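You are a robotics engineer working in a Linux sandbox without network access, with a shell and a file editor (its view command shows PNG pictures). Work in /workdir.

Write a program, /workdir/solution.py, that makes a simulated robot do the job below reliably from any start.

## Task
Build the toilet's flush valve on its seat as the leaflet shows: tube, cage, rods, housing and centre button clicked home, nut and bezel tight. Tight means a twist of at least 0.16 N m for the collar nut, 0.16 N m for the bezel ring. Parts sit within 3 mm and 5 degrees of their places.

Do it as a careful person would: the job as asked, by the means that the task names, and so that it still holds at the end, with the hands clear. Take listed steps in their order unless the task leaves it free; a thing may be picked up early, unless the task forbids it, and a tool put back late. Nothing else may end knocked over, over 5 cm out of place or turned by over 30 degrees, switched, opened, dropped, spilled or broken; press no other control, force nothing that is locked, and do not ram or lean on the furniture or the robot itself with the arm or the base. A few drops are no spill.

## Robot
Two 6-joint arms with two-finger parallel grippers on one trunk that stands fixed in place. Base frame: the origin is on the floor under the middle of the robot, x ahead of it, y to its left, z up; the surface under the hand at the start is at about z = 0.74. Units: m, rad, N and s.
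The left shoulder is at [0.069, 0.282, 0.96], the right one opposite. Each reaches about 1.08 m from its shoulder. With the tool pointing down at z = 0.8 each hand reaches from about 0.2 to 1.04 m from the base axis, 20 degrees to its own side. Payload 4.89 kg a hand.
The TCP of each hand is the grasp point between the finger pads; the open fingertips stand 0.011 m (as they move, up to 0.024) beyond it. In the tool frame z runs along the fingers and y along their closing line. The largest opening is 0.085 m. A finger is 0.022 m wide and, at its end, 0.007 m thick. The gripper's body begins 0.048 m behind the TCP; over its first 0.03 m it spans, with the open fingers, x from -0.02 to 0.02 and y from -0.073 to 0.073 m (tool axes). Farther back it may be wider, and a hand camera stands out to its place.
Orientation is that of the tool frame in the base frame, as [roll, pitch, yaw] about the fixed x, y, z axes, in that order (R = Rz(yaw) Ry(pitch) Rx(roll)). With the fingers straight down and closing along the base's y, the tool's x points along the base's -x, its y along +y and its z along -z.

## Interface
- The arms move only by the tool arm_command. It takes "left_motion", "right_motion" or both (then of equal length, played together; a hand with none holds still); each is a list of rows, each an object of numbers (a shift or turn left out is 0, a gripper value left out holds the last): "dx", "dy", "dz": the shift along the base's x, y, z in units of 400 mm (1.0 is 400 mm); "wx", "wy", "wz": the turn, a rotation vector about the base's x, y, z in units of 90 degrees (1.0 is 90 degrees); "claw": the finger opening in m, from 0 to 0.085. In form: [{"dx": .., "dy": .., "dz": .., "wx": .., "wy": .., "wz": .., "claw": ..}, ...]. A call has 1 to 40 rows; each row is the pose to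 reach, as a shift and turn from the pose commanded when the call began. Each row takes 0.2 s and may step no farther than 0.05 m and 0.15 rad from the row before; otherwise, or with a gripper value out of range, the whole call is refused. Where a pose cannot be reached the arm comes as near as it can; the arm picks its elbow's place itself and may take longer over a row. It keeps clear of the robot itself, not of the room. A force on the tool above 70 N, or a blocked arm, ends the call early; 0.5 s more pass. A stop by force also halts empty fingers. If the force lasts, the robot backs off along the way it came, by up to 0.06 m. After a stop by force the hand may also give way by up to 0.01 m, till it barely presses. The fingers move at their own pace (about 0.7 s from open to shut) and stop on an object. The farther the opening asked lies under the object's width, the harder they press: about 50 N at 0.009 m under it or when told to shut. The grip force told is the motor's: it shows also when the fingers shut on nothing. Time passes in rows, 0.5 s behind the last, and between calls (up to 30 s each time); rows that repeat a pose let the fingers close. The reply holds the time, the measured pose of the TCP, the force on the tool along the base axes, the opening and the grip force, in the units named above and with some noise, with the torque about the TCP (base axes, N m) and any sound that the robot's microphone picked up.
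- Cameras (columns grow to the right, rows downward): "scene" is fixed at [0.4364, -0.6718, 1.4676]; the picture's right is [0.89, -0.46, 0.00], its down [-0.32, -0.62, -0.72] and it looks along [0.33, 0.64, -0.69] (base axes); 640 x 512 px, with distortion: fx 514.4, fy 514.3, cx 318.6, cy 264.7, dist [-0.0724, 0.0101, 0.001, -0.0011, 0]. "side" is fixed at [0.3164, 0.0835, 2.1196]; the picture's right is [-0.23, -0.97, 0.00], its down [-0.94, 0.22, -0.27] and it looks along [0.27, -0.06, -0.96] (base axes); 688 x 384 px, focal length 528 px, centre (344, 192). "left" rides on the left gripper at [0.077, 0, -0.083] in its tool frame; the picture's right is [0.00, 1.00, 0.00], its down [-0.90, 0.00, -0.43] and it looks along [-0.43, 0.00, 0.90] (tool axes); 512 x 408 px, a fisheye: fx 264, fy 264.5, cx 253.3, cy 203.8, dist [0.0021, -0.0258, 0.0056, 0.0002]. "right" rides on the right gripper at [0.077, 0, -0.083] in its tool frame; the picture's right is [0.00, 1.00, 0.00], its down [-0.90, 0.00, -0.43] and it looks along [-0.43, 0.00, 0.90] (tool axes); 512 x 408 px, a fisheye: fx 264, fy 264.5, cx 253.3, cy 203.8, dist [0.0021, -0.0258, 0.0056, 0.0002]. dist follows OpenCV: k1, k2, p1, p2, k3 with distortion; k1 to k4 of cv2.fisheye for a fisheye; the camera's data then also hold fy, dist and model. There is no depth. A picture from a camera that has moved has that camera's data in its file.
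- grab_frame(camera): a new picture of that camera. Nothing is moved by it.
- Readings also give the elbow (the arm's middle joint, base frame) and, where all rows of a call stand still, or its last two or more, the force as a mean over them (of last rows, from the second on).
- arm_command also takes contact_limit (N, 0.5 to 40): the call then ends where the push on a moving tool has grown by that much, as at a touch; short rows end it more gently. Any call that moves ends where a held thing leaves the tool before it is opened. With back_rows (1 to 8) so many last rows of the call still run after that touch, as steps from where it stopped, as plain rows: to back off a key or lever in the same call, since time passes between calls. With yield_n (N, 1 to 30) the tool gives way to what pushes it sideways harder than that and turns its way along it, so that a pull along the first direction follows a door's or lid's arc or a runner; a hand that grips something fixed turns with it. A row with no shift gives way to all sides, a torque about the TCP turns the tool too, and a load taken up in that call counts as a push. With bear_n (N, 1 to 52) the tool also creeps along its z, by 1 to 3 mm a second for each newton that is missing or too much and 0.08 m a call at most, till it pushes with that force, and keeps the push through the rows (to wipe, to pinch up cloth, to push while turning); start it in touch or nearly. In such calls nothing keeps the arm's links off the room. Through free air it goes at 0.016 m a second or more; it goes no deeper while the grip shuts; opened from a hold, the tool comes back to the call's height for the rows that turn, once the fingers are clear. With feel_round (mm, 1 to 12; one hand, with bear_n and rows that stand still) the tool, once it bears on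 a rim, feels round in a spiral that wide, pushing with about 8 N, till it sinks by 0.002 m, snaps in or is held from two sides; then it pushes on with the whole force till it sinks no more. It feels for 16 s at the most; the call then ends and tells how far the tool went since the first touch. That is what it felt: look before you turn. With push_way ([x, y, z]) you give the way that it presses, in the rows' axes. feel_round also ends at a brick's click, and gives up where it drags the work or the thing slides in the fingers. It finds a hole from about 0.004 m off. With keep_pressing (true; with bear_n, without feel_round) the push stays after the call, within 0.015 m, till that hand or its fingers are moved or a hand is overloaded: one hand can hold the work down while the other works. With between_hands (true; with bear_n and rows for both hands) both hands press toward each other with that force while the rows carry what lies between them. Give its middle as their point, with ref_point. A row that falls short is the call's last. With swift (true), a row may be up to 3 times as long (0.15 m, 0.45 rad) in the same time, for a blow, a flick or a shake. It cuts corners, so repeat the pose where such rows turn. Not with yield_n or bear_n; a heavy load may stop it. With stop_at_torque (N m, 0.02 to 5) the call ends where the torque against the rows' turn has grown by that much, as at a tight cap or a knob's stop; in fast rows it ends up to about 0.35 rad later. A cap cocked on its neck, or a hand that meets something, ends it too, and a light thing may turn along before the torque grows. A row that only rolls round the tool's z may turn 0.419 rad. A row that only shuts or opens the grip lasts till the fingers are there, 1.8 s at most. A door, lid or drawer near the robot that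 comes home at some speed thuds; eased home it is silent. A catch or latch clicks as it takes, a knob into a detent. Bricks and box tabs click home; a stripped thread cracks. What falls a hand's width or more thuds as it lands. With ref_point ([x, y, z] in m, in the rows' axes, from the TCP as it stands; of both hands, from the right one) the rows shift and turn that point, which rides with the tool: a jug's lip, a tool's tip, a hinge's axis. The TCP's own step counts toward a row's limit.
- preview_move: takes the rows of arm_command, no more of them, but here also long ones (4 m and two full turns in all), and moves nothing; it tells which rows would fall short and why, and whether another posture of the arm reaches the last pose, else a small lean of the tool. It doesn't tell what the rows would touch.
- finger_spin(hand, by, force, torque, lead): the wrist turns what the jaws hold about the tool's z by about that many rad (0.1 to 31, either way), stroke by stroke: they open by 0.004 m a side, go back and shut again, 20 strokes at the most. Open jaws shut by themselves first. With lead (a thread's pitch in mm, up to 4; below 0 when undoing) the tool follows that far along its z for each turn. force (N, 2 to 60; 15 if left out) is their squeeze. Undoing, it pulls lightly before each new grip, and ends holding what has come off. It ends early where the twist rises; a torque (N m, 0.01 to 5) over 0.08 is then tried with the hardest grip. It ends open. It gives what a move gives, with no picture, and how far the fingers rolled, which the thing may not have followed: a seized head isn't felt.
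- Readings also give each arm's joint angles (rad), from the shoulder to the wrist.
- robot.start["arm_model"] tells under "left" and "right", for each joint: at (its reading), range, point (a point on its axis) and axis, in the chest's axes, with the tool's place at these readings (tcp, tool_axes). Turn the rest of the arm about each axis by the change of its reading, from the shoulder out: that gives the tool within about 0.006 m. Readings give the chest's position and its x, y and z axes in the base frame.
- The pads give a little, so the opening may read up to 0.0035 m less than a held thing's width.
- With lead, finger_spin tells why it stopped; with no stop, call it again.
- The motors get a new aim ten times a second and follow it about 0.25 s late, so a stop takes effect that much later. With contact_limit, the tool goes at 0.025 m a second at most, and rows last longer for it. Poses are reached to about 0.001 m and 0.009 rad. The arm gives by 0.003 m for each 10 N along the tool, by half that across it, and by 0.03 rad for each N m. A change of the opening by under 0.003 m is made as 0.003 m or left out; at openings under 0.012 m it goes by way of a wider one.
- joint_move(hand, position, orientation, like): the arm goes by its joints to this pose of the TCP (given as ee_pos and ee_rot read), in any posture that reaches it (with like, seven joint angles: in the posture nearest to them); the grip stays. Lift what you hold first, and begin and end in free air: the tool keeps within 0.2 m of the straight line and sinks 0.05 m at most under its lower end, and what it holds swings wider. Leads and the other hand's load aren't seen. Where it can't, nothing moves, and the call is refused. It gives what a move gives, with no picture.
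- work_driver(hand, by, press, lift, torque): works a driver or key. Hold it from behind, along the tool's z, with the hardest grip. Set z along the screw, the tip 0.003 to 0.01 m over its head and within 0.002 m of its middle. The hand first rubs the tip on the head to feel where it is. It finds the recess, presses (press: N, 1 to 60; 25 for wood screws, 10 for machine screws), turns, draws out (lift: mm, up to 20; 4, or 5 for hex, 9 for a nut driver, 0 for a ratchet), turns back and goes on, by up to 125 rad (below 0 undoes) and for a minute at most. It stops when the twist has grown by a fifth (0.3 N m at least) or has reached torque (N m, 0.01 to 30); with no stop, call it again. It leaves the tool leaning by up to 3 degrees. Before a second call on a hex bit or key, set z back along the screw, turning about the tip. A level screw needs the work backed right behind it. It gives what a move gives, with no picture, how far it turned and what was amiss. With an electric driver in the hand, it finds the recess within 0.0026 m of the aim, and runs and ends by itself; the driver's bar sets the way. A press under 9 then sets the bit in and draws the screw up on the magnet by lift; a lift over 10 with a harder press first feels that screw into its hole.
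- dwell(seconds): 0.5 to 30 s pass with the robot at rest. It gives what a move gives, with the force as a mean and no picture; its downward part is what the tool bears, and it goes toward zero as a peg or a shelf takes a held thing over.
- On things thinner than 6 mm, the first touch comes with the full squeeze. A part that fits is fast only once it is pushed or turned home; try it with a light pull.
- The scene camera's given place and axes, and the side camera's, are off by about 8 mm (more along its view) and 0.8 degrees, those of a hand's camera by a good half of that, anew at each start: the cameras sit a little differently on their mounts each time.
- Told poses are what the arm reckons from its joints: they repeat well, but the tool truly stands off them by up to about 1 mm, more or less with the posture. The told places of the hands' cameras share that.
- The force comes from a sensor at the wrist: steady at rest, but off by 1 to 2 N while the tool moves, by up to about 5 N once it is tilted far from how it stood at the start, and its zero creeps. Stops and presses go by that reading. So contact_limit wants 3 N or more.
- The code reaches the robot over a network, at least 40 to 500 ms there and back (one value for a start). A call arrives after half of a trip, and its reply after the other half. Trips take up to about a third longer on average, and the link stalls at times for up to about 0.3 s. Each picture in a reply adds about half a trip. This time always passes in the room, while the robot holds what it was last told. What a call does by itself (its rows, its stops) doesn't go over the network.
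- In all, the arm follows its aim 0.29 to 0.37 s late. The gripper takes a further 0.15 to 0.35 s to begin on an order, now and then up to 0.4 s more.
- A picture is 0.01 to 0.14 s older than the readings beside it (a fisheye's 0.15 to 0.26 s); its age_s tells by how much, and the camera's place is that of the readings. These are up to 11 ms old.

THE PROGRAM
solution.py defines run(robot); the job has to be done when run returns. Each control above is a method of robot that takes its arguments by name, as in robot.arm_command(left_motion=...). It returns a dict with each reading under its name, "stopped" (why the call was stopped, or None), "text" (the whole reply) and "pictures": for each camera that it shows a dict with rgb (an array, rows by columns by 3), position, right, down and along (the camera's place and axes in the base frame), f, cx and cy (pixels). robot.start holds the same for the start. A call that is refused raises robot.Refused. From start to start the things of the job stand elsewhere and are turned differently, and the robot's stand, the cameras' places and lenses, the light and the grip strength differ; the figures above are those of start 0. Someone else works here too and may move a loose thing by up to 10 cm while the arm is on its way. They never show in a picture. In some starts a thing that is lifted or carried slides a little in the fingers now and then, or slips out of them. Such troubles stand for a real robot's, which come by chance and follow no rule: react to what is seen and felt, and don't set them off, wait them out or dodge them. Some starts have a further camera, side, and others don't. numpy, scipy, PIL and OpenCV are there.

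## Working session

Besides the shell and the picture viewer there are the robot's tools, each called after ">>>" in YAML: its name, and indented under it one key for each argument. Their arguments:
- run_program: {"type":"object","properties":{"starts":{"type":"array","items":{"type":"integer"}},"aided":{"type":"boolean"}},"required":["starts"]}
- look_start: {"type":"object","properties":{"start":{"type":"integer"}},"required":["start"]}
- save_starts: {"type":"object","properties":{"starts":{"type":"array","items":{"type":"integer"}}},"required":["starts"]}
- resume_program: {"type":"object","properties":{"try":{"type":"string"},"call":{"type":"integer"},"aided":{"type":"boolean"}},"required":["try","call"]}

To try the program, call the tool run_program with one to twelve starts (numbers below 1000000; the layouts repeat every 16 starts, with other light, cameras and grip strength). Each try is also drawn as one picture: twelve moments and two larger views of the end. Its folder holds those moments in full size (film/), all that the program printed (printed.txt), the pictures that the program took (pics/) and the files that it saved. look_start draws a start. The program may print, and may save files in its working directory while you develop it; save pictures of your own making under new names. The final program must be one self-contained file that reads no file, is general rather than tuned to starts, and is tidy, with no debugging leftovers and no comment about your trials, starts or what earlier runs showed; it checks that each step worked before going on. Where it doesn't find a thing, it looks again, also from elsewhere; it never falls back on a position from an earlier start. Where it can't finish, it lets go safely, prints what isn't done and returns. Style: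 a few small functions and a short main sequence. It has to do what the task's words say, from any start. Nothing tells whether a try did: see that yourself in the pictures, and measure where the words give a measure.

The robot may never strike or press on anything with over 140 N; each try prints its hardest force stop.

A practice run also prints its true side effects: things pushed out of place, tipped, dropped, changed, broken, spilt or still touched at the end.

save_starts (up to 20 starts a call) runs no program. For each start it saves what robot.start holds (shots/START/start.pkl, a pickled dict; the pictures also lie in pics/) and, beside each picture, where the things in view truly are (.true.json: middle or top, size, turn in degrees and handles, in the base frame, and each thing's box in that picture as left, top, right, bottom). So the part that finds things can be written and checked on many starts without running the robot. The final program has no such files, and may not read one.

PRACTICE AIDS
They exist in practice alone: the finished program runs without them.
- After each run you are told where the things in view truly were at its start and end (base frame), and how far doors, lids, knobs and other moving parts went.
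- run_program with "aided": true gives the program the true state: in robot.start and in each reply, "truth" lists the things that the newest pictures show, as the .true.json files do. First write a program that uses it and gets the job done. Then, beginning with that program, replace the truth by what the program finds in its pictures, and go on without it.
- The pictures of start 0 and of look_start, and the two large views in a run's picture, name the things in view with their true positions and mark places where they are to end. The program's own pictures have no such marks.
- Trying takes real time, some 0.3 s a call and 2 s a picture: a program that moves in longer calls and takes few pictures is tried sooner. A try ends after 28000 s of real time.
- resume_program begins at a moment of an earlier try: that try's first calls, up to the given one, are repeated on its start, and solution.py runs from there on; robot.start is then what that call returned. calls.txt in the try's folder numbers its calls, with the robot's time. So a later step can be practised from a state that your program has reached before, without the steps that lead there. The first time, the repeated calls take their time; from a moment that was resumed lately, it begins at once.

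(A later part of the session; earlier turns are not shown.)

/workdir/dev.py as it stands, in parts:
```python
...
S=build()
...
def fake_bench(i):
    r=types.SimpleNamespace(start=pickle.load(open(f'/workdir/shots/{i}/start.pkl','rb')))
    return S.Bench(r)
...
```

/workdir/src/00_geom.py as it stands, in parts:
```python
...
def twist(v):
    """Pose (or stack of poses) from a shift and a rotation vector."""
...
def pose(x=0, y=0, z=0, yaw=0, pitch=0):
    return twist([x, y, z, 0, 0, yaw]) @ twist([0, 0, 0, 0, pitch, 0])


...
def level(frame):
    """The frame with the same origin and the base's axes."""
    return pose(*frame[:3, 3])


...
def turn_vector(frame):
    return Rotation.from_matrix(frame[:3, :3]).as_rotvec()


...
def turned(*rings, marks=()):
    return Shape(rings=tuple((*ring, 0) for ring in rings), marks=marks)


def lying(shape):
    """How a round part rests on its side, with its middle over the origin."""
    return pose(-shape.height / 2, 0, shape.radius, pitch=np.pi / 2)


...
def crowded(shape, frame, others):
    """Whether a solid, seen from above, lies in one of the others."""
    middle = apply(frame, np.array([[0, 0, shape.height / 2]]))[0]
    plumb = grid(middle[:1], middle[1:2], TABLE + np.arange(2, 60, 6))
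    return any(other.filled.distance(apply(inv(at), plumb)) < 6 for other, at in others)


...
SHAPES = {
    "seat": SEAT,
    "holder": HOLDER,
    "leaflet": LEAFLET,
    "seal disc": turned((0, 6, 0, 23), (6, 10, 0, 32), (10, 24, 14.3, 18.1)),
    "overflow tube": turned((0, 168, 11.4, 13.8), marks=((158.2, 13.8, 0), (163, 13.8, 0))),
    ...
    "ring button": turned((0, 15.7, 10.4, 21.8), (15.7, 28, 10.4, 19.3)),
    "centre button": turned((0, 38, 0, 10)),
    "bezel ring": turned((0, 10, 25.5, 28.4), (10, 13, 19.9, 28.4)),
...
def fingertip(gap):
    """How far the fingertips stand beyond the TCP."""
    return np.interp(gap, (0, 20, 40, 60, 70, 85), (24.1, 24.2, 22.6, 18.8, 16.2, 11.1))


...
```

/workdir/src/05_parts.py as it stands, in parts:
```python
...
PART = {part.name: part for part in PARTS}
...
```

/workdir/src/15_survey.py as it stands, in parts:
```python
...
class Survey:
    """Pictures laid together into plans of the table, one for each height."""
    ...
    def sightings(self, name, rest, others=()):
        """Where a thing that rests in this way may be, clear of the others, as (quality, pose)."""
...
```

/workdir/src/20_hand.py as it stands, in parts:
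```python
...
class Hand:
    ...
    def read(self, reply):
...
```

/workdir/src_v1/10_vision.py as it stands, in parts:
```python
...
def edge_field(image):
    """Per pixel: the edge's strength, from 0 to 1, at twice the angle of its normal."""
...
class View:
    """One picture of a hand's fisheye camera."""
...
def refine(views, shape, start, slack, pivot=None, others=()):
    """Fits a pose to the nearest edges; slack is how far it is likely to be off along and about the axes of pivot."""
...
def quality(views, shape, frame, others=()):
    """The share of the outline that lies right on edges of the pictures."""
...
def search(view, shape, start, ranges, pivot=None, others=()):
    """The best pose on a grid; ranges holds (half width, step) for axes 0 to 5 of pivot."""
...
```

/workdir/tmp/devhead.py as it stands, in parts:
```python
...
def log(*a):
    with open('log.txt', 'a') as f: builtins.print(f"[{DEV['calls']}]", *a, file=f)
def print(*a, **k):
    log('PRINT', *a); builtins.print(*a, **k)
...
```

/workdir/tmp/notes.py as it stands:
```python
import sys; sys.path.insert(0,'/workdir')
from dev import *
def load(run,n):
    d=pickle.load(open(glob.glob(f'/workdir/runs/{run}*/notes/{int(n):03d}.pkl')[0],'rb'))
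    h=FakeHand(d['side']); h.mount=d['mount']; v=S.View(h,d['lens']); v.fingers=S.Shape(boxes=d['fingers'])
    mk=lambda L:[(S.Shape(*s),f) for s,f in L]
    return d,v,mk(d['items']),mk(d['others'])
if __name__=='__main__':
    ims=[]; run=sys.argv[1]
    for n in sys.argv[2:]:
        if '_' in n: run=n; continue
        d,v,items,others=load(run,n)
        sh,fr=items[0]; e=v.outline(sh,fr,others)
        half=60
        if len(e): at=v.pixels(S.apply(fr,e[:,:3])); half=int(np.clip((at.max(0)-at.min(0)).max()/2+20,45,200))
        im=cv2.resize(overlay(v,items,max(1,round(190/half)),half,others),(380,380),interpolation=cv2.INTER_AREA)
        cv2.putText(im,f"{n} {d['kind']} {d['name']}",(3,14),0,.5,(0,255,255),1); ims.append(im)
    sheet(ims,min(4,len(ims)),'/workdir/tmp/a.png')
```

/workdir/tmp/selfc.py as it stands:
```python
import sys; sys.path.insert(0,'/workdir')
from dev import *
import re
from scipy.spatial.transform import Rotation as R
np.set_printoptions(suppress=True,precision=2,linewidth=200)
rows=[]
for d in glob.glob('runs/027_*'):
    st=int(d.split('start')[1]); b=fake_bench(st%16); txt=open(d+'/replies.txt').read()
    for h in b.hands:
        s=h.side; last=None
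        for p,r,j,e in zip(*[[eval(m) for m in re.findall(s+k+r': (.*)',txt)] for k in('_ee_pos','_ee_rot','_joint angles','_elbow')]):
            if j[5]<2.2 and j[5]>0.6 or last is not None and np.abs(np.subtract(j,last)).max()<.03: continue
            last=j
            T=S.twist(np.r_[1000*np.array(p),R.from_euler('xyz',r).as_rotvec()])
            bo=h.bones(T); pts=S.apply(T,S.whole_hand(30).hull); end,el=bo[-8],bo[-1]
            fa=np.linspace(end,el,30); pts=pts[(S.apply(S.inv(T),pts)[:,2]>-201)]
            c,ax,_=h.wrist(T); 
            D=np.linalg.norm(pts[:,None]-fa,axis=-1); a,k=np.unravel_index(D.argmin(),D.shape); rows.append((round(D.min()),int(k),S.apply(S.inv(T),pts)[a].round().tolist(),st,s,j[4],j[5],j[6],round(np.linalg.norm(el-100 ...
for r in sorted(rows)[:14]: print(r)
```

View /workdir/tmp/a.png

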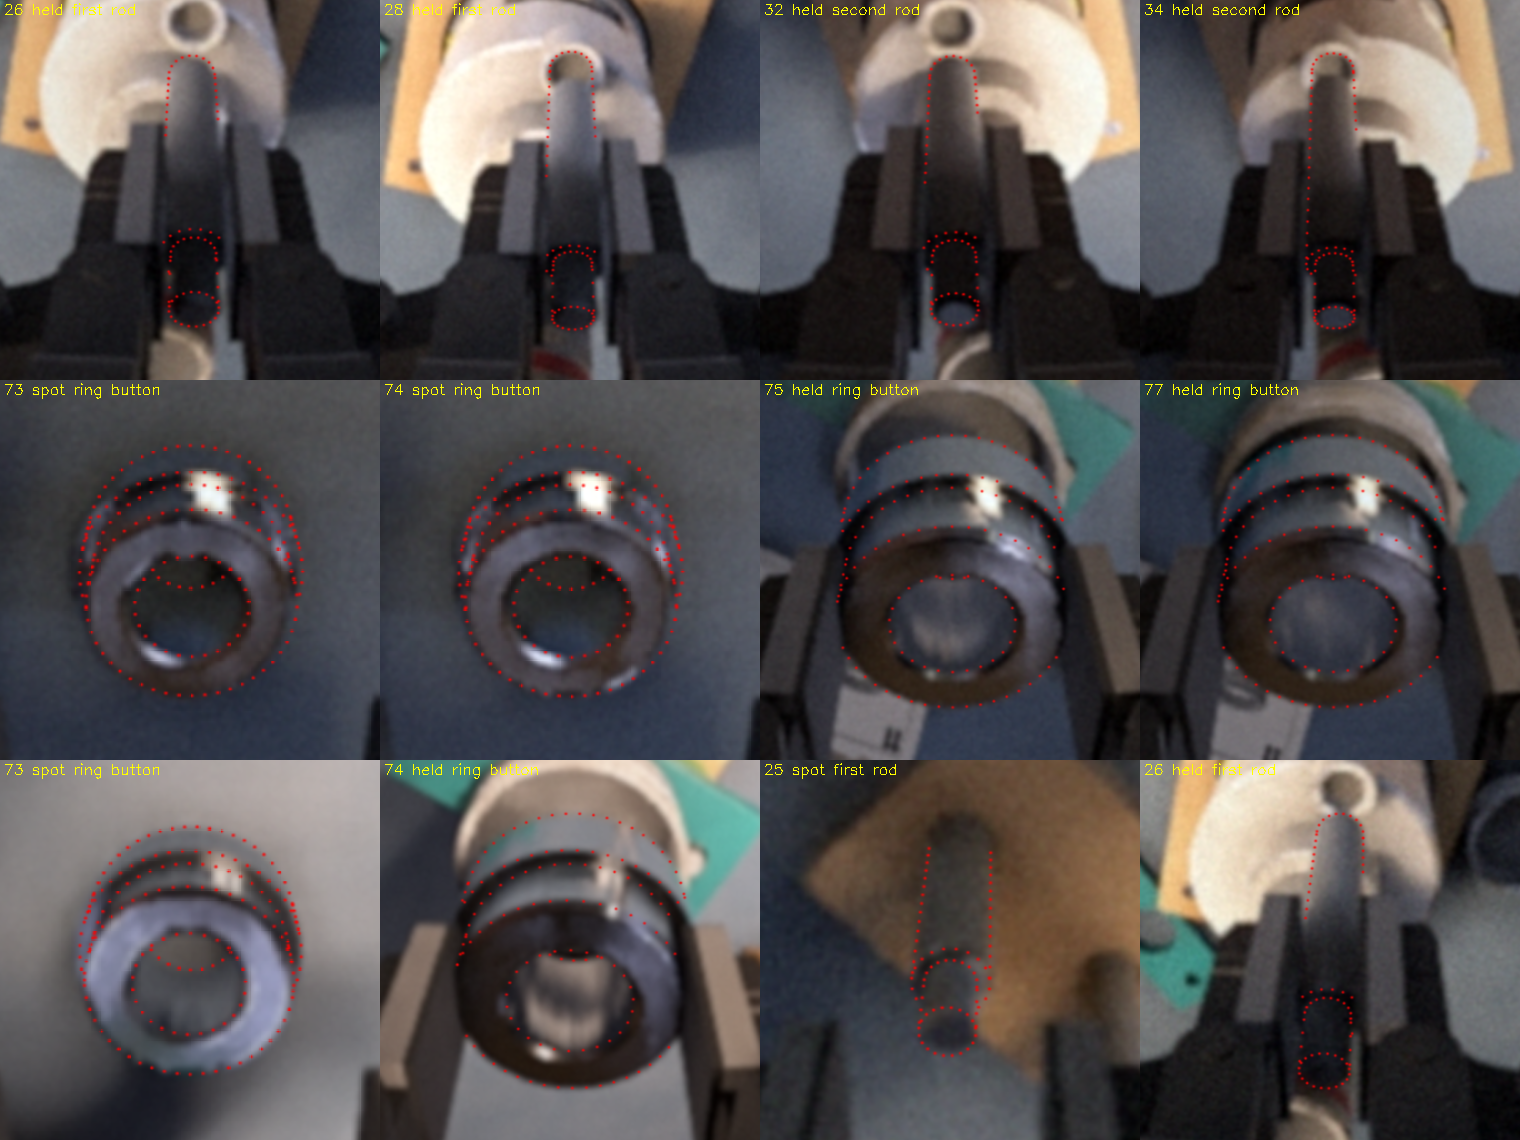

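```bash
cd /workdir && for s in 17 18 19 20 21 26 29 30; do echo "== $s"; awk '/CHECKPOINT before/{p=$0} /heard:.*pop/{print p " | " prev " | " $0} {if($0!~/heard/)prev=$0}' runs/027_start$s/log.txt | cut -c1-200; done; grep -h " top " runs/027_start{17,18,19,20,21,29,30}/log.txt | cut -c1-100; ls runs/027_start30/pics | head -5; ls runs/027_start30
```

```text
== 17
[149] CHECKPOINT before slider weight | [158] #41 mate second rod fit=0.25 moved=[-0.98 -0.14 -0.  ] tilt=[-0. -0. -0.] | [160]   >> heard: pop
[183] CHECKPOINT before small float | [192] #53 mate first rod fit=0.28 moved=[ 0.33 -0.53  0.  ] tilt=[ 0. -0.  0.] | [194]   >> heard: pop
== 18
[147] CHECKPOINT before slider weight | [158] #41 mate second rod fit=0.35 moved=[-0.01 -0.43 -0.  ] tilt=[-0. -1. -0.] | [160]   >> heard: pop
== 19
[220] CHECKPOINT before small float | [231] down [-0.31 -0.1  44.3 ] [ 0.1 -0.7  1.5] | [232]   >> heard: pop
[220] CHECKPOINT before small float | [231] down [-0.31 -0.1  44.3 ] [ 0.1 -0.7  1.5] | [232] [670.2 139.3 921.3] F [-0.4 -1.7  1.9] gap 28.8 41.4 the left tool went since the first touch: [-0.0001, -
== 20
[158] CHECKPOINT before stop collar | [169] down [ 0.59  0.09 59.2 ] [1.1 0.2 0.5] | [170]   >> heard: pop
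[158] CHECKPOINT before stop collar | [169] down [ 0.59  0.09 59.2 ] [1.1 0.2 0.5] | [170] [618.6  94.2 898.5] F [1.9 0.1 0.7] gap 21.6 46.7 the left tool went since the first touch: [0.0, 0.0004, -0.
[158] CHECKPOINT before stop collar | [174] #48 check stop collar fit=0.56 moved=[-0.08  0.02  0.9 ] | [177]   >> heard: pop
== 21
[159] CHECKPOINT before slider weight | [169] #41 mate second rod fit=0.27 moved=[1.12 0.49 0.  ] tilt=[-0. -2.  0.] | [171]   >> heard: pop
[208] CHECKPOINT before top bridge | [219] #59 mate overflow tube fit=0.0 moved=[ 0.  0. -0.] tilt=[0. 0. 0.] | [221]   >> heard: pop
== 26
[136] CHECKPOINT before second rod | [164] top second rod 52 [  2.18   0.39 -11.19] [-2.  -0.7 51.7] 1 | [165]   >> heard: pop
[213] CHECKPOINT before stop collar | [225] down [ 0.08  0.3  71.56] [-0.4  1.5 -0.3] | [226]   >> heard: pop
[213] CHECKPOINT before stop collar | [225] down [ 0.08  0.3  71.56] [-0.4  1.5 -0.3] | [226] [618.4 -56.6 957.2] F [-0.1  0.6  0.5] gap 21.7 45.7 the left tool went since the first touch: [0.0008, -0
[238] CHECKPOINT before small float | [249] down [-0.01  0.33 41.3 ] [-0.6  0.5  1.1] | [250]   >> heard: pop
[238] CHECKPOINT before small float | [249] down [-0.01  0.33 41.3 ] [-0.6  0.5  1.1] | [250] [618.2 -58.8 921.4] F [-0.2  0.4  1.2] gap 28.3 37.1 the left tool went since the first touch: [0.0002, 0.
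== 29
[171] CHECKPOINT before stop collar | [182] down [-0.18  0.19  0.75] [-0.1  1.3  1.2] | [183]   >> heard: pop
[189] CHECKPOINT before small float | [200] down [-0.22 -0.02 43.79] [-1.   1.6  0.9] | [201]   >> heard: pop
[189] CHECKPOINT before small float | [200] down [-0.22 -0.02 43.79] [-1.   1.6  0.9] | [201] [668.4 -10.6 921.6] F [-0.3  0.3  2. ] gap 28.7 41.7 the left tool went since the first touch: [0.0001, -0
== 30
[194] CHECKPOINT before top bridge | [204] #59 mate overflow tube fit=0.0 moved=[-0.  0.  0.] tilt=[0. 0. 0.] | [206]   >> heard: pop
[194] CHECKPOINT before top bridge | [206] down [-0.12  0.19 12.73] [ 0.1  0.4 -0.9] | [207]   >> heard: pop
[194] CHECKPOINT before top bridge | [206] down [-0.12  0.19 12.73] [ 0.1  0.4 -0.9] | [207] [722.    1.9 951. ] F [-2.4 -0.2  7.3] gap 42.0 57.8 the right tool went since the first touch: [0.0019, 0.
[167] top second rod 28 [ 0.13  0.49 -1.04] [ 0.1 -0.2  3.5] 0
[200] top first rod 28 [ 0.87  0.64 -4.41] [-0.6 -3.2  0. ] 1
[205] top second rod 28 [ 0.63  0.89 -1.54] [0.4 0.6 2.2] 1
[210] top overflow tube 28 [ 0.26 -0.18 -0.92] [0.6 1.7 2.2] 1
[214] top first rod 40 [ 0.27  0.64 -5.01] [-3.1 -1.7  1.6] 0
[215] CHECKPOINT before top bridge
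[215] top bridge right lean 0.4 slide 0 to overflow tube
[219] #55 spot top bridge fit=0.76 moved=[ 0.17 -0.77 -0.02]
[224] #56 held top bridge fit=[0.76 0.71] moved=[0.18 0.25 0.98] tilt=[-1. -9. -0.]
[226] #58 held top bridge fit=[0.77 0.77] moved=[-0.04  0.01  0.11] tilt=[-1.  0. -0.]
[231] #60 check top bridge fit=0.65 moved=[-0.45  0.01 -0.62]
[166] top second rod 28 [ 0.9  -0.02 -0.5 ] [ 0.  -0.8  3.1] 0
[196] CHECKPOINT before top bridge
[196] top bridge right lean 0.0 slide 0 to overflow tube
[199] #55 spot top bridge fit=0.8 moved=[-0.65  0.29  0.03]
[204] #56 held top bridge fit=[0.74 0.74] moved=[-0.22  0.69  0.11] tilt=[ -0. -11.   0.]
[206] #58 held top bridge fit=[0.73 0.73] moved=[-0.01  0.01 -0.01] tilt=[-0. -1. -0.]
[211] #60 check top bridge fit=0.66 moved=[0.2  0.09 1.26]
[85] top overflow tube 28 [ 0.85 -0.78  0.87] [-0.2 -0.6  4.6] 1
[89] top overflow tube 40 [-0.05 -0.58 -0.13] [ 0.6 -0.8  5.5] 0
[155] top valve cage 28 [0.47 0.33 3.03] [-0.7  0.8  4. ] 1
[159] top valve cage 40 [1.67 0.53 1.53] [-1.1  0.7  5.8] 0
[239] top first rod 28 [-0.24  1.15 -4.63] [-1.9  0.8  5.3] 0
[240] CHECKPOINT before top bridge
[240] top bridge right lean 0.0 slide 0 to overflow tube
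[243] #56 spot top bridge fit=0.69 moved=[-0.02  0.49  0.03]
[248] #57 held top bridge fit=[0.79 0.79] moved=[ 0.14  0.31 -0.38] tilt=[ 0. -4. -0.]
[250] #59 held top bridge fit=[0.75 0.75] moved=[ 0.04  0.02 -0.07] tilt=[ 0.  1. -0.]
[255] #61 check top bridge fit=0.66 moved=[-0.38  0.22  0.69]
[325] top button housing 28 [ 0.25 -0.78  0.94] [ 0.  -1.3  3.6] 1
[329] top button housing 40 [ 0.85 -0.38 -0.06] [ 1.  -1.2  5.2] 0
[177] top first rod 28 [ 0.63  0.06 -0.43] [0.7 0.  0.8] 1
[182] top second rod 28 [ 0.37  0.38 -0.84] [-0.8 -0.6  1.9] 1
[186] top overflow tube 28 [ 1.    0.19 -0.52] [-1.6 -0.7  2.6] 1
[191] top first rod 40 [ 0.93 -0.34 -0.33] [0.3 0.1 3.3] 0
[206] CHECKPOINT before top bridge
[206] top bridge right lean 0.0 slide 0 to overflow tube
[209] #55 spot top bridge fit=0.68 moved=[0.44 0.61 0.01]
[214] #56 held top bridge fit=[0.64 0.64] moved=[-0.42  0.55 -0.54] tilt=[ 0. -7. -0.]
[216] #58 held top bridge fit=[0.65 0.65] moved=[-0.04  0.07 -0.01] tilt=[-0. -1. -0.]
[221] #60 check top bridge fit=0.58 moved=[0.18 0.02 0.42]
[120] top valve cage 28 [0.26 0.09 2.51] [-0.5 -0.1  1.2] 1
[124] top valve cage 40 [0.36 1.09 2.41] [0.  3.  4.2] 0
[178] top second rod 28 [ 1.39  0.55 -0.67] [-0.6  0.8  3.5] 0
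[208] CHECKPOINT before top bridge
[208] top bridge right lean 0.0 slide 0 to overflow tube
[211] #55 spot top bridge fit=0.8 moved=[0.2  0.58 0.03]
[217] #56 held top bridge fit=[0.74 0.75] moved=[-0.23  0.17 -0.5 ] tilt=[-0. -8. -0.]
[219] #58 held top bridge fit=[0.74 0.74] moved=[ 0.2  -0.03 -0.2 ] tilt=[-0.  6. -0.]
[224] #60 check top bridge fit=0.65 moved=[-0.17 -0.24  0.36]
[227] top second rod 28 [0.92 0.08 0.03] [-1.   0.1  3.1] 0
[120] top valve cage 28 [ 0.92 -0.5   2.79] [-0.7  0.6  3.3] 1
[124] top valve cage 40 [ 1.22 -0.3   1.69] [0.9 0.4 4.9] 0
[188] top first rod 28 [ 0.56 -0.63 -1.19] [-1.8  1.5  3.9] 0
[208] top first rod 28 [ 0.29  0.43 -4.97] [-2.8  1.6  3. ] 0
[209] CHECKPOINT before top bridge
[209] top bridge right lean 0.0 slide 0 to overflow tube
[212] #55 spot top bridge fit=0.76 moved=[0.56 1.07 0.04]
[217] #56 held top bridge fit=[0.74 0.74] moved=[-0.35  0.21 -0.54] tilt=[-0. -1. -0.]
[219] #58 held top bridge fit=[0.37 0.71] moved=[-0.03  0.01  3.74] tilt=[0. 3. 0.]
[224] #60 check top bridge fit=0.59 moved=[0.34 0.01 1.39]
[194] CHECKPOINT before top bridge
[194] top bridge right lean 0.0 slide 0 to overflow tube
[197] #55 spot top bridge fit=0.68 moved=[-0.22  0.53  0.03]
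[202] #56 held top bridge fit=[0.54 0.54] moved=[0.06 0.29 0.21] tilt=[ 0. -8.  0.]
[204] #58 held top bridge fit=[0.56 0.56] moved=[-0.01  0.02 -0.01] tilt=[ 0. -1.  0.]
[211] #60 check top bridge fit=0.41 moved=[-0.23  0.24  0.53]
[214] top second rod 28 [ 1.06  1.16 -0.25] [-2.3 -0.6  1.5] 1
[219] top first rod 28 [ 0.02 -0.1  -4.63] [-0.9  1.   3.8] 0
000_left.json
000_left.png
000_right.json
000_right.png
000_scene.json
calls.txt
film
film.png
log.txt
notes
pics
printed.txt
replies.txt
solution.py
state_115.pkl
state_132.pkl
state_150.pkl
state_164.pkl
state_180.pkl
state_194.pkl
state_220.pkl
state_256.pkl
state_272.pkl
state_288.pkl
state_290.pkl
state_316.pkl
state_330.pkl
state_367.pkl
state_393.pkl
state_410.pkl
state_447.pkl
state_51.pkl
state_66.pkl
state_81.pkl
state_97.pkl
sweep_316.pkl
sweep_393.pkl
```

```bash
cd /workdir && cat > tmp/heldtest.py <<'E'
import sys; sys.path.insert(0,'/workdir'); sys.path.insert(0,'/workdir/tmp')
from dev import *
from notes import load
import re
np.set_printoptions(suppress=True,precision=2,linewidth=200)
def cases(name, firsts=True):
    for f in sorted(glob.glob('runs/027_*/log.txt')):
        run=f.split('/')[1]; held=None; k=0
        for l in open(f):
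            if ' lean ' in l: held=None; k=0
            m=re.search(r'#(\d+) held (.*) fit',l)
            if m and m[2]==name:
                d,v,items,others=load(run,m[1])
                new=S.inv(v.tool)@items[0][1]
                old=S.twist(np.r_[0,0,0,-d['info']['tilt']/1000])@new; old[:3,3]=new[:3,3]-d['info']['moved']
                if held is None: held=old
                if k<2: yield run,m[1],k,v,held,others
                k+=1
def fits(part,shape,v,held,others):
    start,pivot=v.tool@held, v.tool@S.pose(z=S.fingertip(part.width)-10)
    slid=S.search(v,shape,start,{0:(8,.8),2:(10,1),4:(.24,.03)},pivot,others)
    fs=[S.refine([v],shape,f,(1,.7,1,.004,.02,0),pivot,others) for f in (start,slid)]
    return [(S.quality([v],shape,f,others),S.inv(v.tool)@f) for f in fs]
if __name__=='__main__':
    part=S.PART['centre button']
    variants={'old':part.shape,'dot':S.turned((0,38,0,10),marks=((38,6.3,0),)),'bevel':S.turned((0,37,0,10),(37,38,0,9.2),marks=((38,6.3,0),))}
    for run,n,k,v,held,others in cases(part.name):
        out=[]
        for key,sh in variants.items():
            (a,fa),(b,fb)=fits(part,sh,v,held,others)
            out.append('%s %.2f %.2f d%4.1f d%4.1f t%4.0f'%(key,a,b,np.linalg.norm((fa-held)[:3,3]),np.linalg.norm((fb-held)[:3,3]),1000*S.turn_vector(fa@S.inv(held))[1]))
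        print(run[-2:],n,k,' | '.join(out))
E
python tmp/heldtest.py
```

```text
16 80 0 old 0.37 0.43 d 1.1 d 4.9 t   5 | dot 0.33 0.42 d 0.8 d 2.4 t -14 | bevel 0.34 0.34 d 0.7 d 4.0 t  -8
16 83 0 old 0.42 0.35 d 0.4 d 8.0 t  15 | dot 0.39 0.38 d 0.2 d 1.0 t  -1 | bevel 0.38 0.30 d 0.3 d 7.9 t  -2
16 85 1 old 0.61 0.45 d 0.7 d 6.5 t  13 | dot 0.50 0.46 d 0.3 d 8.8 t  -2 | bevel 0.51 0.50 d 0.3 d 4.0 t  -7
17 80 0 old 0.57 0.58 d 1.2 d 8.0 t  14 | dot 0.44 0.54 d 1.0 d 5.5 t   6 | bevel 0.59 0.59 d 1.0 d 5.1 t   1
17 82 1 old 0.54 0.59 d 1.0 d 8.1 t  12 | dot 0.45 0.57 d 0.8 d 7.3 t   3 | bevel 0.59 0.60 d 0.7 d 3.8 t  -4
18 80 0 old 0.49 0.52 d 0.6 d 0.4 t  15 | dot 0.43 0.57 d 0.4 d 5.7 t   0 | bevel 0.50 0.47 d 0.4 d 2.8 t  -5
18 82 1 old 0.50 0.46 d 0.5 d 5.2 t  13 | dot 0.44 0.47 d 0.3 d 5.3 t   2 | bevel 0.50 0.49 d 0.4 d 2.3 t  -6
19 81 0 old 0.36 0.38 d 0.3 d10.4 t   7 | dot 0.49 0.47 d 0.3 d 6.6 t  -2 | bevel 0.56 0.46 d 0.4 d13.5 t  -6
19 83 1 old 0.48 0.64 d 0.4 d 2.9 t  10 | dot 0.55 0.63 d 0.4 d 2.9 t   0 | bevel 0.60 0.51 d 0.5 d 2.8 t  -4
20 80 0 old 0.38 0.35 d 0.8 d 3.7 t   4 | dot 0.35 0.37 d 0.6 d 0.9 t   3 | bevel 0.39 0.43 d 0.1 d 0.8 t  11
20 82 1 old 0.38 0.46 d 0.8 d 3.3 t  -5 | dot 0.36 0.34 d 0.6 d 2.0 t  -4 | bevel 0.42 0.44 d 0.7 d 3.5 t  16
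21 80 0 old 0.42 0.47 d 0.6 d10.0 t  -8 | dot 0.42 0.53 d 0.9 d 9.9 t   8 | bevel 0.48 0.47 d 0.9 d 8.0 t   3
21 82 1 old 0.47 0.47 d 0.7 d 4.7 t -10 | dot 0.45 0.50 d 0.7 d 4.9 t   4 | bevel 0.51 0.51 d 0.7 d 4.6 t   1
22 80 0 old 0.32 0.40 d 0.8 d12.4 t -10 | dot 0.44 0.38 d 1.1 d 9.2 t -10 | bevel 0.44 0.34 d 0.8 d 8.9 t  -8
22 82 1 old 0.37 0.47 d 0.4 d 7.1 t  -7 | dot 0.43 0.47 d 1.0 d 8.7 t   7 | bevel 0.52 0.38 d 0.7 d 8.1 t   5
22 90 0 old 0.40 0.35 d 1.1 d 8.6 t  -9 | dot 0.36 0.36 d 1.1 d 8.6 t  -2 | bevel 0.47 0.41 d 0.7 d14.8 t   1
22 92 1 old 0.34 0.28 d 0.8 d 9.7 t  -7 | dot 0.37 0.45 d 0.8 d 7.8 t   3 | bevel 0.47 0.45 d 0.7 d14.8 t   3
26 80 0 old 0.50 0.56 d 0.5 d 4.5 t  11 | dot 0.47 0.57 d 0.4 d 4.8 t  -3 | bevel 0.58 0.50 d 0.5 d 4.4 t  -2
26 82 1 old 0.48 0.53 d 0.5 d 4.4 t  13 | dot 0.46 0.57 d 0.4 d 5.5 t  -4 | bevel 0.56 0.56 d 0.4 d 3.0 t  -5
29 80 0 old 0.47 0.57 d 0.5 d 5.0 t -18 | dot 0.50 0.56 d 0.5 d 4.1 t  -2 | bevel 0.58 0.58 d 0.3 d 0.9 t  -4
29 82 1 old 0.41 0.57 d 0.6 d 5.1 t -21 | dot 0.47 0.55 d 0.5 d 5.1 t  -6 | bevel 0.55 0.55 d 0.3 d 1.0 t  -6
30 81 0 old 0.29 0.37 d 0.5 d 8.8 t   1 | dot 0.30 0.39 d 0.5 d 6.6 t  -1 | bevel 0.34 0.40 d 0.6 d 7.8 t   3
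30 83 1 old 0.27 0.37 d 0.7 d 8.6 t  -6 | dot 0.35 0.32 d 0.6 d 8.7 t  -7 | bevel 0.35 0.39 d 0.4 d 9.7 t  -4
30 91 0 old 0.33 0.35 d 0.7 d 5.8 t   4 | dot 0.28 0.38 d 0.5 d 5.8 t  -1 | bevel 0.35 0.39 d 0.4 d10.4 t   0
30 93 1 old 0.32 0.30 d 0.8 d 9.7 t   2 | dot 0.27 0.36 d 0.7 d10.0 t  -5 | bevel 0.35 0.38 d 0.5 d 7.4 t  -6
31 81 0 old 0.38 0.51 d 0.5 d 4.9 t  -9 | dot 0.43 0.46 d 0.7 d 7.2 t  -5 | bevel 0.46 0.45 d 0.7 d 0.3 t   1
31 83 1 old 0.35 0.45 d 0.8 d 2.7 t -11 | dot 0.42 0.40 d 0.6 d 6.3 t  -4 | bevel 0.46 0.42 d 0.6 d 3.3 t  -0
31 91 0 old 0.39 0.52 d 0.4 d 1.1 t  -6 | dot 0.44 0.46 d 0.5 d 5.3 t  -2 | bevel 0.46 0.46 d 0.4 d11.3 t   7
31 93 1 old 0.50 0.59 d 0.4 d 0.4 t  -8 | dot 0.50 0.48 d 0.3 d 5.0 t  -4 | bevel 0.49 0.40 d 0.3 d 4.6 t   6
```

```bash
cd /workdir && ls runs/027_start30/pics | head -30 | tr '\n' ' '; cat runs/027_start30/pics/001_left.json 2>/dev/null | head -50 | tr -d ' \n'; echo; head -8 runs/027_start30/calls.txt; sed -n 1,12p runs/027_start30/log.txt | cut -c1-200; cat tmp/t2.py | head -40
```

```text
000_left.json 000_left.png 000_right.json 000_right.png 000_scene.json 000_scene.png 000_side.json 000_side.png 004_left.json 004_left.png 007_left.json 007_left.png 010_left.json 010_left.png 013_left.json 013_left.png 015_left.json 015_left.png 020_left.json 020_left.png 024_left.json 024_left.png 026_left.json 026_left.png 029_left.json 029_left.png 032_left.json 032_left.png 034_left.json 034_left.png 
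1 5.3 s arm_command
2 9.6 s arm_command
3 10.0 s grab_frame
4 17.6 s arm_command
5 18.0 s grab_frame
6 24.7 s arm_command
7 25.1 s grab_frame
8 31.9 s arm_command
[51] missing []
[51] CHECKPOINT before seal disc
[51] seal disc left lean 0.0 slide 0 to seat
[54] #1 spot seal disc fit=0.64 moved=[ 0.51 -0.12  0.03]
[59] #2 held seal disc fit=[0.47 0.47] moved=[ 0.39 -0.25 -0.21] tilt=[-0.  2.  0.]
[59] #3 mate seat fit=0.64 moved=[ 0.62 -0.36  0.05] tilt=[ 1. -1. -0.]
[61] #4 held seal disc fit=[0.5 0.5] moved=[ 0.13 -0.01 -0.23] tilt=[-1.  3. -0.]
[61] #5 mate seat fit=0.64 moved=[ 0.65 -0.29  0.07] tilt=[ 1. -0. -1.]
[63] down [-0.55  0.22  0.89] [-0.1 -0.3  1.4]
[66] #6 check seal disc fit=0.6 moved=[0.6  0.32 1.13]
[66] CHECKPOINT before overflow tube
[66] overflow tube left lean 0.0 slide 0 to seal disc
import sys; sys.path.insert(0,'/workdir')
from dev import *
np.set_printoptions(suppress=True,linewidth=200)
for i in map(int,sys.argv[1:]):
    hands,seat,V=survey(i); T=truthd(i); t0=time.time()
    v0=S.View(FakeHand('left'),V[0][1].lens)
    print('seat',[(round(float(q),2),p[:2,3].round().tolist()) for q,p in S.Survey([v0]).sightings('seat',np.eye(4))][:3],time.time()-t0)
    if 'parts holder' in T: T['holder']=T['parts holder']
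    sv=S.Survey([v for t,v in V if t=='survey'])
    b=S.Bench(hands); b.at['seat']=seat; b.at['leaflet']=sv.leaflet(seat)
    b.find(sv,['holder']+[p.name for p in S.PARTS if p.name not in S.IN_HOLDER])
    print('missing',[p.name for p in S.PARTS if p.name not in b.at]); b.find(sv,[p.name for p in S.PARTS if p.name not in b.at])
    pickle.dump(b.at,open(f'tmp/at{i}.pkl','wb'))
    out=[]
    for n in T:
        if n in b.at:
            c=S.apply(b.at[n],np.array([[0,0,S.SHAPES[n].height/2]]))[0]
            out.append('%s %.1f'%(n[-6:],np.linalg.norm(c[:2]-1000*np.array(T[n]['centre'][:2]))))
        elif n in S.SHAPES: out.append(n+' MISSING')
    print(i,len(b.at),out,round(time.time()-t0))
```

```bash
cd /workdir && cat runs/027_start30/pics/004_left.json | tr -d ' \n' | cut -c1-900; echo; ls runs/027_start30/pics | grep png | sed -n 5,32p | tr '\n' ' '; python - <<'E'
import pickle
d=pickle.load(open('/workdir/runs/027_start30/notes/001.pkl','rb'))
print({k:(v if k!='rgb' else v.shape) for k,v in d['lens'].items()})
E
```

```text
{"position":[0.5635,0.0398,1.1329],"right":[-0.0016,1.0,-0.0008],"down":[0.9024,0.0018,0.4309],"along":[0.4309,0.0,-0.9024],"f":264.0,"cx":253.3,"cy":203.8,"fy":264.5,"dist":[0.0021,-0.0258,0.0056,0.0002],"model":"fisheye","age_s":0.187}

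004_left.png 007_left.png 010_left.png 013_left.png 015_left.png 020_left.png 024_left.png 026_left.png 029_left.png 032_left.png 034_left.png 037_left.png 042_right.png 045_right.png 048_right.png 052_right.png 056_right.png 059_right.png 061_right.png 064_right.png 066_right.png 069_right.png 071_right.png 075_left.png 082_left.png 084_left.png 090_left.png 092_left.png {'position': array([0.5086, 0.0499, 0.9073]), 'right': array([4.966e-01, 8.680e-01, 1.000e-04]), 'down': array([ 0.7838, -0.4486,  0.4296]), 'along': array([ 0.3729, -0.2133, -0.903 ]), 'f': 264.0, 'cx': 253.3, 'cy': 203.8, 'fy': 264.5, 'dist': array([ 0.0021, -0.0258,  0.0056,  0.0002]), 'model': 'fisheye', 'age_s': 0.207, 'rgb': (408, 512, 3)}
```

```bash
cd /workdir && cat >> dev.py <<'E'
def first_survey(run):
    """bench (with calibrated hands, as at the first checkpoint) and the wide views of a full dev run"""
    d=glob.glob(f'/workdir/runs/{run}')[0]; start=int(d.split('start')[-1])
    st=pickle.load(open(min(glob.glob(d+'/state_*.pkl'),key=lambda f:int(f.split('_')[-1][:-4])),'rb'))
    b=fake_bench(start%16); hands={h.side:h for h in b.hands}
    for h,m in zip(b.hands,st['mounts']): h.mount=m
    fs=[f for f in sorted(glob.glob(d+'/pics/*.png')) if '/000_' not in f]
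    n=sum('grab_frame' in l for l in open(d+'/calls.txt').read().split('\n')[:st['calls']]); views=[]
    for f in fs[1:n]:
        p=json.load(open(f[:-3]+'json')); p['rgb']=cv2.imread(f)[...,::-1].copy(); v=S.View(hands[f.split('_')[-1][:-4]],p)
        if v.tool[2,3]>S.TABLE+250 and v.tool[2,3]<S.TABLE+300: views.append(v)
    return b,st,views
E
python - <<'E'
import re
p='/workdir/src/00_geom.py'; s=open(p).read()
s=s.replace('''"centre button": turned((0, 38, 0, 10)),''','''"centre button": turned((0, 37, 0, 10), (37, 38, 0, 9.2), marks=((38, 6.3, 0),)),''')
open(p,'w').write(s)
E
cat > tmp/surv27.py <<'E'
import sys; sys.path.insert(0,'/workdir')
from dev import *
np.set_printoptions(suppress=True,precision=2,linewidth=200)
S.say=lambda *a:None
for run in sys.argv[1:]:
    b,st,views=first_survey(run); t0=time.time()
    sv=S.Survey(views); at=st['at']; out=[]
    for name in ('valve cage','collar nut','button housing','ring button','centre button','bezel ring','small float','holder'):
        rest=S.lying(S.SHAPES[name]) if name=='centre button' else S.pose()
        mid=lambda f:(f@S.pose(z=S.SHAPES[name].height/2))[:2,3]
        f=sv.sightings(name,rest,[(S.SHAPES[n],at[n]) for n in ('seat','leaflet')])
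        tr=[q for q,p in f if np.linalg.norm(mid(p)-mid(at[name]))<4]
        fa=[q for q,p in f if np.linalg.norm(mid(p)-mid(at[name]))>=4 and not S.crowded(S.SHAPES[name],p,[(S.SHAPES[n],at[n]) for n in at])]
        out.append('%s %.2f/%.2f'%(name[:8],max(tr,default=0),max(fa,default=0)))
    print(run[-2:],len(views),'lum %3.0f'%np.median([np.median(v.rgb) for v in views]),' '.join(out),round(time.time()-t0),flush=True)
E
(python tmp/surv27.py 027_start{16,17,18,19,20,21} > tmp/o1 &  python tmp/surv27.py 027_start{22,23,26,29,30,31} > tmp/o2; wait); cat tmp/o1 tmp/o2
```

```text
16 12 lum 110 valve ca 0.49/0.00 collar n 0.61/0.00 button h 0.53/0.00 ring but 0.33/0.00 centre b 0.42/0.28 bezel ri 0.55/0.00 small fl 0.69/0.00 holder 0.56/0.27 24
17 12 lum  90 valve ca 0.55/0.00 collar n 0.55/0.00 button h 0.62/0.00 ring but 0.46/0.00 centre b 0.50/0.25 bezel ri 0.60/0.00 small fl 0.58/0.00 holder 0.58/0.52 22
18 12 lum  92 valve ca 0.60/0.00 collar n 0.69/0.00 button h 0.66/0.00 ring but 0.40/0.00 centre b 0.52/0.00 bezel ri 0.55/0.00 small fl 0.73/0.00 holder 0.60/0.27 24
19 12 lum  92 valve ca 0.55/0.00 collar n 0.63/0.00 button h 0.63/0.00 ring but 0.40/0.00 centre b 0.46/0.29 bezel ri 0.55/0.00 small fl 0.73/0.00 holder 0.68/0.46 25
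20 12 lum  59 valve ca 0.62/0.00 collar n 0.44/0.00 button h 0.50/0.00 ring but 0.39/0.00 centre b 0.42/0.27 bezel ri 0.42/0.00 small fl 0.63/0.00 holder 0.72/0.00 24
21 12 lum 119 valve ca 0.53/0.00 collar n 0.67/0.00 button h 0.62/0.00 ring but 0.40/0.00 centre b 0.42/0.31 bezel ri 0.58/0.00 small fl 0.70/0.00 holder 0.63/0.56 24
22 12 lum 128 valve ca 0.47/0.00 collar n 0.56/0.00 button h 0.48/0.00 ring but 0.44/0.00 centre b 0.46/0.26 bezel ri 0.53/0.00 small fl 0.73/0.00 holder 0.65/0.45 24
23 12 lum 107 valve ca 0.58/0.07 collar n 0.60/0.00 button h 0.61/0.00 ring but 0.45/0.00 centre b 0.52/0.25 bezel ri 0.53/0.00 small fl 0.74/0.00 holder 0.55/0.00 22
26 12 lum  88 valve ca 0.50/0.00 collar n 0.55/0.00 button h 0.57/0.00 ring but 0.36/0.00 centre b 0.42/0.32 bezel ri 0.50/0.00 small fl 0.54/0.00 holder 0.53/0.29 24
29 12 lum 104 valve ca 0.51/0.00 collar n 0.62/0.00 button h 0.62/0.00 ring but 0.39/0.00 centre b 0.62/0.27 bezel ri 0.60/0.00 small fl 0.70/0.00 holder 0.65/0.42 24
30 12 lum  70 valve ca 0.50/0.00 collar n 0.55/0.00 button h 0.57/0.00 ring but 0.00/0.00 centre b 0.44/0.24 bezel ri 0.47/0.00 small fl 0.66/0.00 holder 0.68/0.00 24
31 12 lum 154 valve ca 0.53/0.00 collar n 0.67/0.00 button h 0.59/0.00 ring but 0.40/0.00 centre b 0.52/0.28 bezel ri 0.50/0.00 small fl 0.76/0.00 holder 0.63/0.00 24
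```

```bash
cd /workdir && cat > tmp/g.py <<'E'
import sys; sys.path.insert(0,'/workdir'); sys.path.insert(0,'/workdir/tmp')
from dev import *
from notes import load
import re
old=S.edge_field
def variant(sig,k,c):
    def f(image):
        image = cv2.GaussianBlur(image, (0, 0), sig)
        dx, dy = (cv2.Sobel(image, -1, i, 1 - i) / 8 for i in (1, 0))
        xx, yy, xy = (dx * dx).sum(2), (dy * dy).sum(2), (dx * dy).sum(2)
        grain = np.median((xx + yy)[::4, ::4][image[::4, ::4].sum(2) > 0]); f.grain=grain
        return (xx - yy + 2j * xy) / (xx + yy + k * grain + c)
    return f
rng=np.random.default_rng(0)
for f in sorted(glob.glob('runs/027_*/log.txt')):
    run=f.split('/')[1]
    for m in re.findall(r'#(\d+) spot ring button',open(f).read())[:1]:
        out=[]
        for var in ((.7,5,10),(.7,5,2),(.7,2,2)):
            S.edge_field=variant(*var)
            d,v,items,others=load(run,m); sh,fr=items[0]
            q=S.quality([v],sh,fr,others); fa=[]
            for dx,dy in ((60,0),(0,60),(0,-60),(-20,20),(20,-20)):
                st=S.pose(dx,dy)@fr; pv=S.level(st)
                g=S.search(v,sh,st,{0:(10,.8),1:(10,.8)},pv,others); g=S.refine([v],sh,g,(1.5,1.5,.1,0,0,0),pv,others); fa.append(S.quality([v],sh,g,others))
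            out.append('%.2f/%.2f'%(q,max(fa)))
        print(run[-2:],'grain %.1f'%S.edge_field.grain,out)
E
python tmp/g.py
```

```text
16 grain 2.8 ['0.45/0.08', '0.46/0.08', '0.48/0.09']
17 grain 1.7 ['0.47/0.09', '0.48/0.09', '0.50/0.12']
18 grain 1.5 ['0.51/0.08', '0.53/0.09', '0.54/0.10']
19 grain 5.3 ['0.46/0.06', '0.47/0.06', '0.49/0.08']
20 grain 2.2 ['0.37/0.10', '0.38/0.12', '0.40/0.16']
21 grain 1.5 ['0.44/0.10', '0.46/0.12', '0.47/0.14']
22 grain 2.6 ['0.37/0.11', '0.38/0.13', '0.39/0.16']
26 grain 1.5 ['0.47/0.06', '0.49/0.08', '0.51/0.10']
29 grain 1.9 ['0.51/0.10', '0.53/0.11', '0.54/0.11']
30 grain 2.3 ['0.22/0.06', '0.23/0.06', '0.25/0.06']
31 grain 4.0 ['0.45/0.09', '0.46/0.10', '0.47/0.13']
```

```bash
cd /workdir && cat > tmp/g.py <<'E'
import sys; sys.path.insert(0,'/workdir'); sys.path.insert(0,'/workdir/tmp')
from dev import *
from notes import load
import re
name=sys.argv[1]
C=[]
for f in sorted(glob.glob('runs/027_*/log.txt')):
    run=f.split('/')[1]
    for m in re.findall(r'#(\d+) spot '+name,open(f).read())[-1:]:
        d,v,items,others=load(run,m); C.append((v,items[0][1],others))
def ev(sh):
    out=[]
    for v,fr,others in C:
        g=S.refine([v],sh,fr,(1.5,1.5,.1,0,0,0),S.level(fr),others); out.append(S.quality([v],sh,g,others))
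    return '%.3f %s'%(np.mean(out),np.round(out,2))
T=S.turned
if name=='ring button':
  print('old',ev(S.SHAPES[name]))
  for ri,ro,r1,h in ((10.4,18.7,21.8,15.7),(11,19.3,21.8,15.7),(11,18.7,21.8,15.7),(11.4,18.7,21.8,15.7),(11,18.3,21.8,15.7),(11,18.7,21.4,15.7),(11,18.7,21.8,15),(11,18.7,21.8,16.4),(11,19,21.8,15.7),(11.4,19,21.6,15.7)):
    print(ri,ro,r1,h,ev(T((0,h,ri,r1),(h,28,ri,ro))))
E
python tmp/g.py "ring button"
```

```text
old 0.433 [0.45 0.47 0.51 0.46 0.37 0.44 0.38 0.47 0.51 0.25 0.45]
10.4 18.7 21.8 15.7 0.402 [0.4  0.41 0.45 0.4  0.43 0.4  0.41 0.41 0.45 0.25 0.4 ]
11 19.3 21.8 15.7 0.429 [0.43 0.48 0.47 0.45 0.41 0.43 0.41 0.42 0.51 0.26 0.45]
11 18.7 21.8 15.7 0.397 [0.39 0.42 0.41 0.41 0.46 0.4  0.44 0.36 0.43 0.26 0.39]
11.4 18.7 21.8 15.7 0.386 [0.38 0.38 0.39 0.4  0.44 0.38 0.45 0.36 0.43 0.25 0.39]
11 18.3 21.8 15.7 0.395 [0.37 0.41 0.37 0.4  0.47 0.39 0.45 0.34 0.46 0.3  0.39]
11 18.7 21.4 15.7 0.392 [0.38 0.45 0.36 0.33 0.43 0.4  0.44 0.36 0.43 0.29 0.43]
11 18.7 21.8 15 0.405 [0.4  0.43 0.41 0.42 0.45 0.41 0.43 0.37 0.44 0.28 0.4 ]
11 18.7 21.8 16.4 0.391 [0.39 0.42 0.4  0.38 0.45 0.38 0.43 0.34 0.43 0.29 0.39]
11 19 21.8 15.7 0.408 [0.41 0.43 0.46 0.4  0.42 0.41 0.43 0.4  0.46 0.27 0.4 ]
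11.4 19 21.6 15.7 0.388 [0.39 0.42 0.41 0.34 0.39 0.4  0.43 0.38 0.45 0.28 0.39]
```

```bash
cd /workdir && python tmp/selfc.py; awk '/before centre button/{f=1} f' runs/027_start16/log.txt | cut -c1-230 | uniq | tail -32
```

```text
(43, 0, [101.0, -14.0, -118.0], 18, 'left', 1.955, 2.508, -1.045, 4)
(44, 0, [101.0, -14.0, -118.0], 18, 'left', 2.025, 2.51, -1.056, 3)
(44, 0, [101.0, -14.0, -118.0], 18, 'left', 2.07, 2.51, -1.056, 3)
(54, 0, [-20.0, -73.0, -100.0], 16, 'left', 3.035, 2.62, -2.519, 4)
(56, 0, [-20.0, -73.0, -100.0], 16, 'left', 3.014, 2.588, -2.473, 4)
(56, 0, [-20.0, -73.0, -100.0], 16, 'left', 3.074, 2.611, -2.55, 4)
(57, 0, [101.0, 14.0, -118.0], 20, 'left', 1.496, 2.271, -0.572, 3)
(57, 0, [101.0, 14.0, -118.0], 20, 'left', 1.546, 2.274, -0.576, 4)
(57, 0, [101.0, 14.0, -118.0], 20, 'left', 1.583, 2.269, -0.571, 3)
(60, 7, [0.0, 58.0, -200.0], 20, 'left', 4.452, 2.239, -0.003, 2)
(60, 7, [-0.0, 58.0, -200.0], 31, 'left', 4.405, 2.4, 0.003, 2)
(60, 7, [0.0, 58.0, -200.0], 31, 'left', 4.405, 2.403, 0.002, 2)
(62, 0, [101.0, -14.0, -118.0], 16, 'left', 1.316, 2.307, -1.175, 4)
(62, 0, [101.0, -14.0, -118.0], 17, 'right', 4.203, 2.531, 0.005, 3)
[435]   >> left hand out of reach, approached as far as the arm can: row 4 (row 4: the arm would meet the robot's body; short by 0.003 m and 0.017 rad)
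[436]   >> left hand out of reach, approached as far as the arm can: row 1 (row 1: the arm would meet the robot's body; short by 0.009 m and 0.052 rad)
[439]   >> left hand out of reach, approached as far as the arm can: row 4 (row 4: the arm would meet the robot's body; short by 0.003 m and 0.017 rad)
[440]   >> left hand out of reach, approached as far as the arm can: row 1 (row 1: the arm would meet the robot's body; short by 0.009 m and 0.052 rad)
[442] stray bezel ring [(np.float64(0.47), 1, array([ 849., -133.])), (np.float64(0.33), -1, array([ 849., -133.])), (np.float64(0.23), 1, array([ 858., -130.])), (np.float64(0.22), -1, array([ 857., -138.]))]
[442] {'seat': [720, -50, 740], 'leaflet': [972, -106, 740], 'holder': [475, -565, 740], 'bezel ring': [849, -133, 740]}
[442] CHECKPOINT looked again
[442] bezel ring right lean 0.0 slide 0 to ring button
[443]   >> left hand out of reach, approached as far as the arm can: row 4 (row 4: the arm would meet the robot's body; short by 0.003 m and 0.017 rad)
[444]   >> left hand out of reach, approached as far as the arm can: row 1 (row 1: the arm would meet the robot's body; short by 0.009 m and 0.052 rad)
[446] #89 spot bezel ring fit=0.42 moved=[0.7  1.09 0.  ]
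[447]   >> right hand out of reach, approached as far as the arm can: row 8 (row 8: the arm would meet the other arm; short by 0.003 m and 0.0 rad)
[449] PRINT the bezel ring was not gripped; trying again
[449] CHECKPOINT trouble
[451]   >> left hand out of reach, approached as far as the arm can: row 6 (row 6: the arm would meet the robot's body; short by 0.004 m and 0.07 rad)
[452]   >> left hand out of reach, approached as far as the arm can: row 2 (row 2: the arm would meet the robot's body; short by 0.004 m and 0.087 rad)
[454]   >> left hand out of reach, approached as far as the arm can: row 6 (row 6: the arm would meet the robot's body; short by 0.005 m and 0.07 rad)
[455]   >> left hand out of reach, approached as far as the arm can: row 1 (row 1: the arm would meet the robot's body; short by 0.003 m and 0.052 rad)
[457]   >> left hand out of reach, approached as far as the arm can: row 5 (row 5: the arm would meet the robot's body; short by 0.003 m and 0.035 rad)
[458]   >> left hand out of reach, approached as far as the arm can: row 1 (row 1: the arm would meet the robot's body; short by 0.011 m and 0.07 rad)
[460]   >> left hand out of reach, approached as far as the arm can: row 5 (row 5: the arm would meet the robot's body; short by 0.006 m and 0.035 rad)
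[461]   >> left hand out of reach, approached as far as the arm can: row 1 (row 1: the arm would meet the robot's body; short by 0.009 m and 0.052 rad)
[463]   >> left hand out of reach, approached as far as the arm can: row 5 (row 5: the arm would meet the robot's body; short by 0.006 m and 0.035 rad)
[464]   >> left hand out of reach, approached as far as the arm can: row 1 (row 1: the arm would meet the robot's body; short by 0.006 m and 0.052 rad)
[466]   >> left hand out of reach, approached as far as the arm can: row 5 (row 5: the arm would meet the robot's body; short by 0.005 m and 0.035 rad)
[467]   >> left hand out of reach, approached as far as the arm can: row 1 (row 1: the arm would meet the robot's body; short by 0.006 m and 0.052 rad)
[469]   >> left hand out of reach, approached as far as the arm can: row 4 (row 4: the arm would meet the robot's body; short by 0.003 m and 0.017 rad)
[470]   >> left hand out of reach, approached as far as the arm can: row 1 (row 1: the arm would meet the robot's body; short by 0.009 m and 0.052 rad)
[471]   >> stopped in row 22 (left hand): the force on the tool passed its limit at 82 N (the readings are from after the stop) (hand on the other arm); the comm
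[471] PRINT Stopped: the right hand could not get where it had to. Not done: bezel ring.
[472]   >> left hand out of reach, approached as far as the arm can: row 5 (row 5: the arm would meet the robot's body; short by 0.006 m and 0.035 rad)
[473]   >> left hand out of reach, approached as far as the arm can: row 1 (row 1: the arm would meet the robot's body; short by 0.007 m and 0.035 rad)
```

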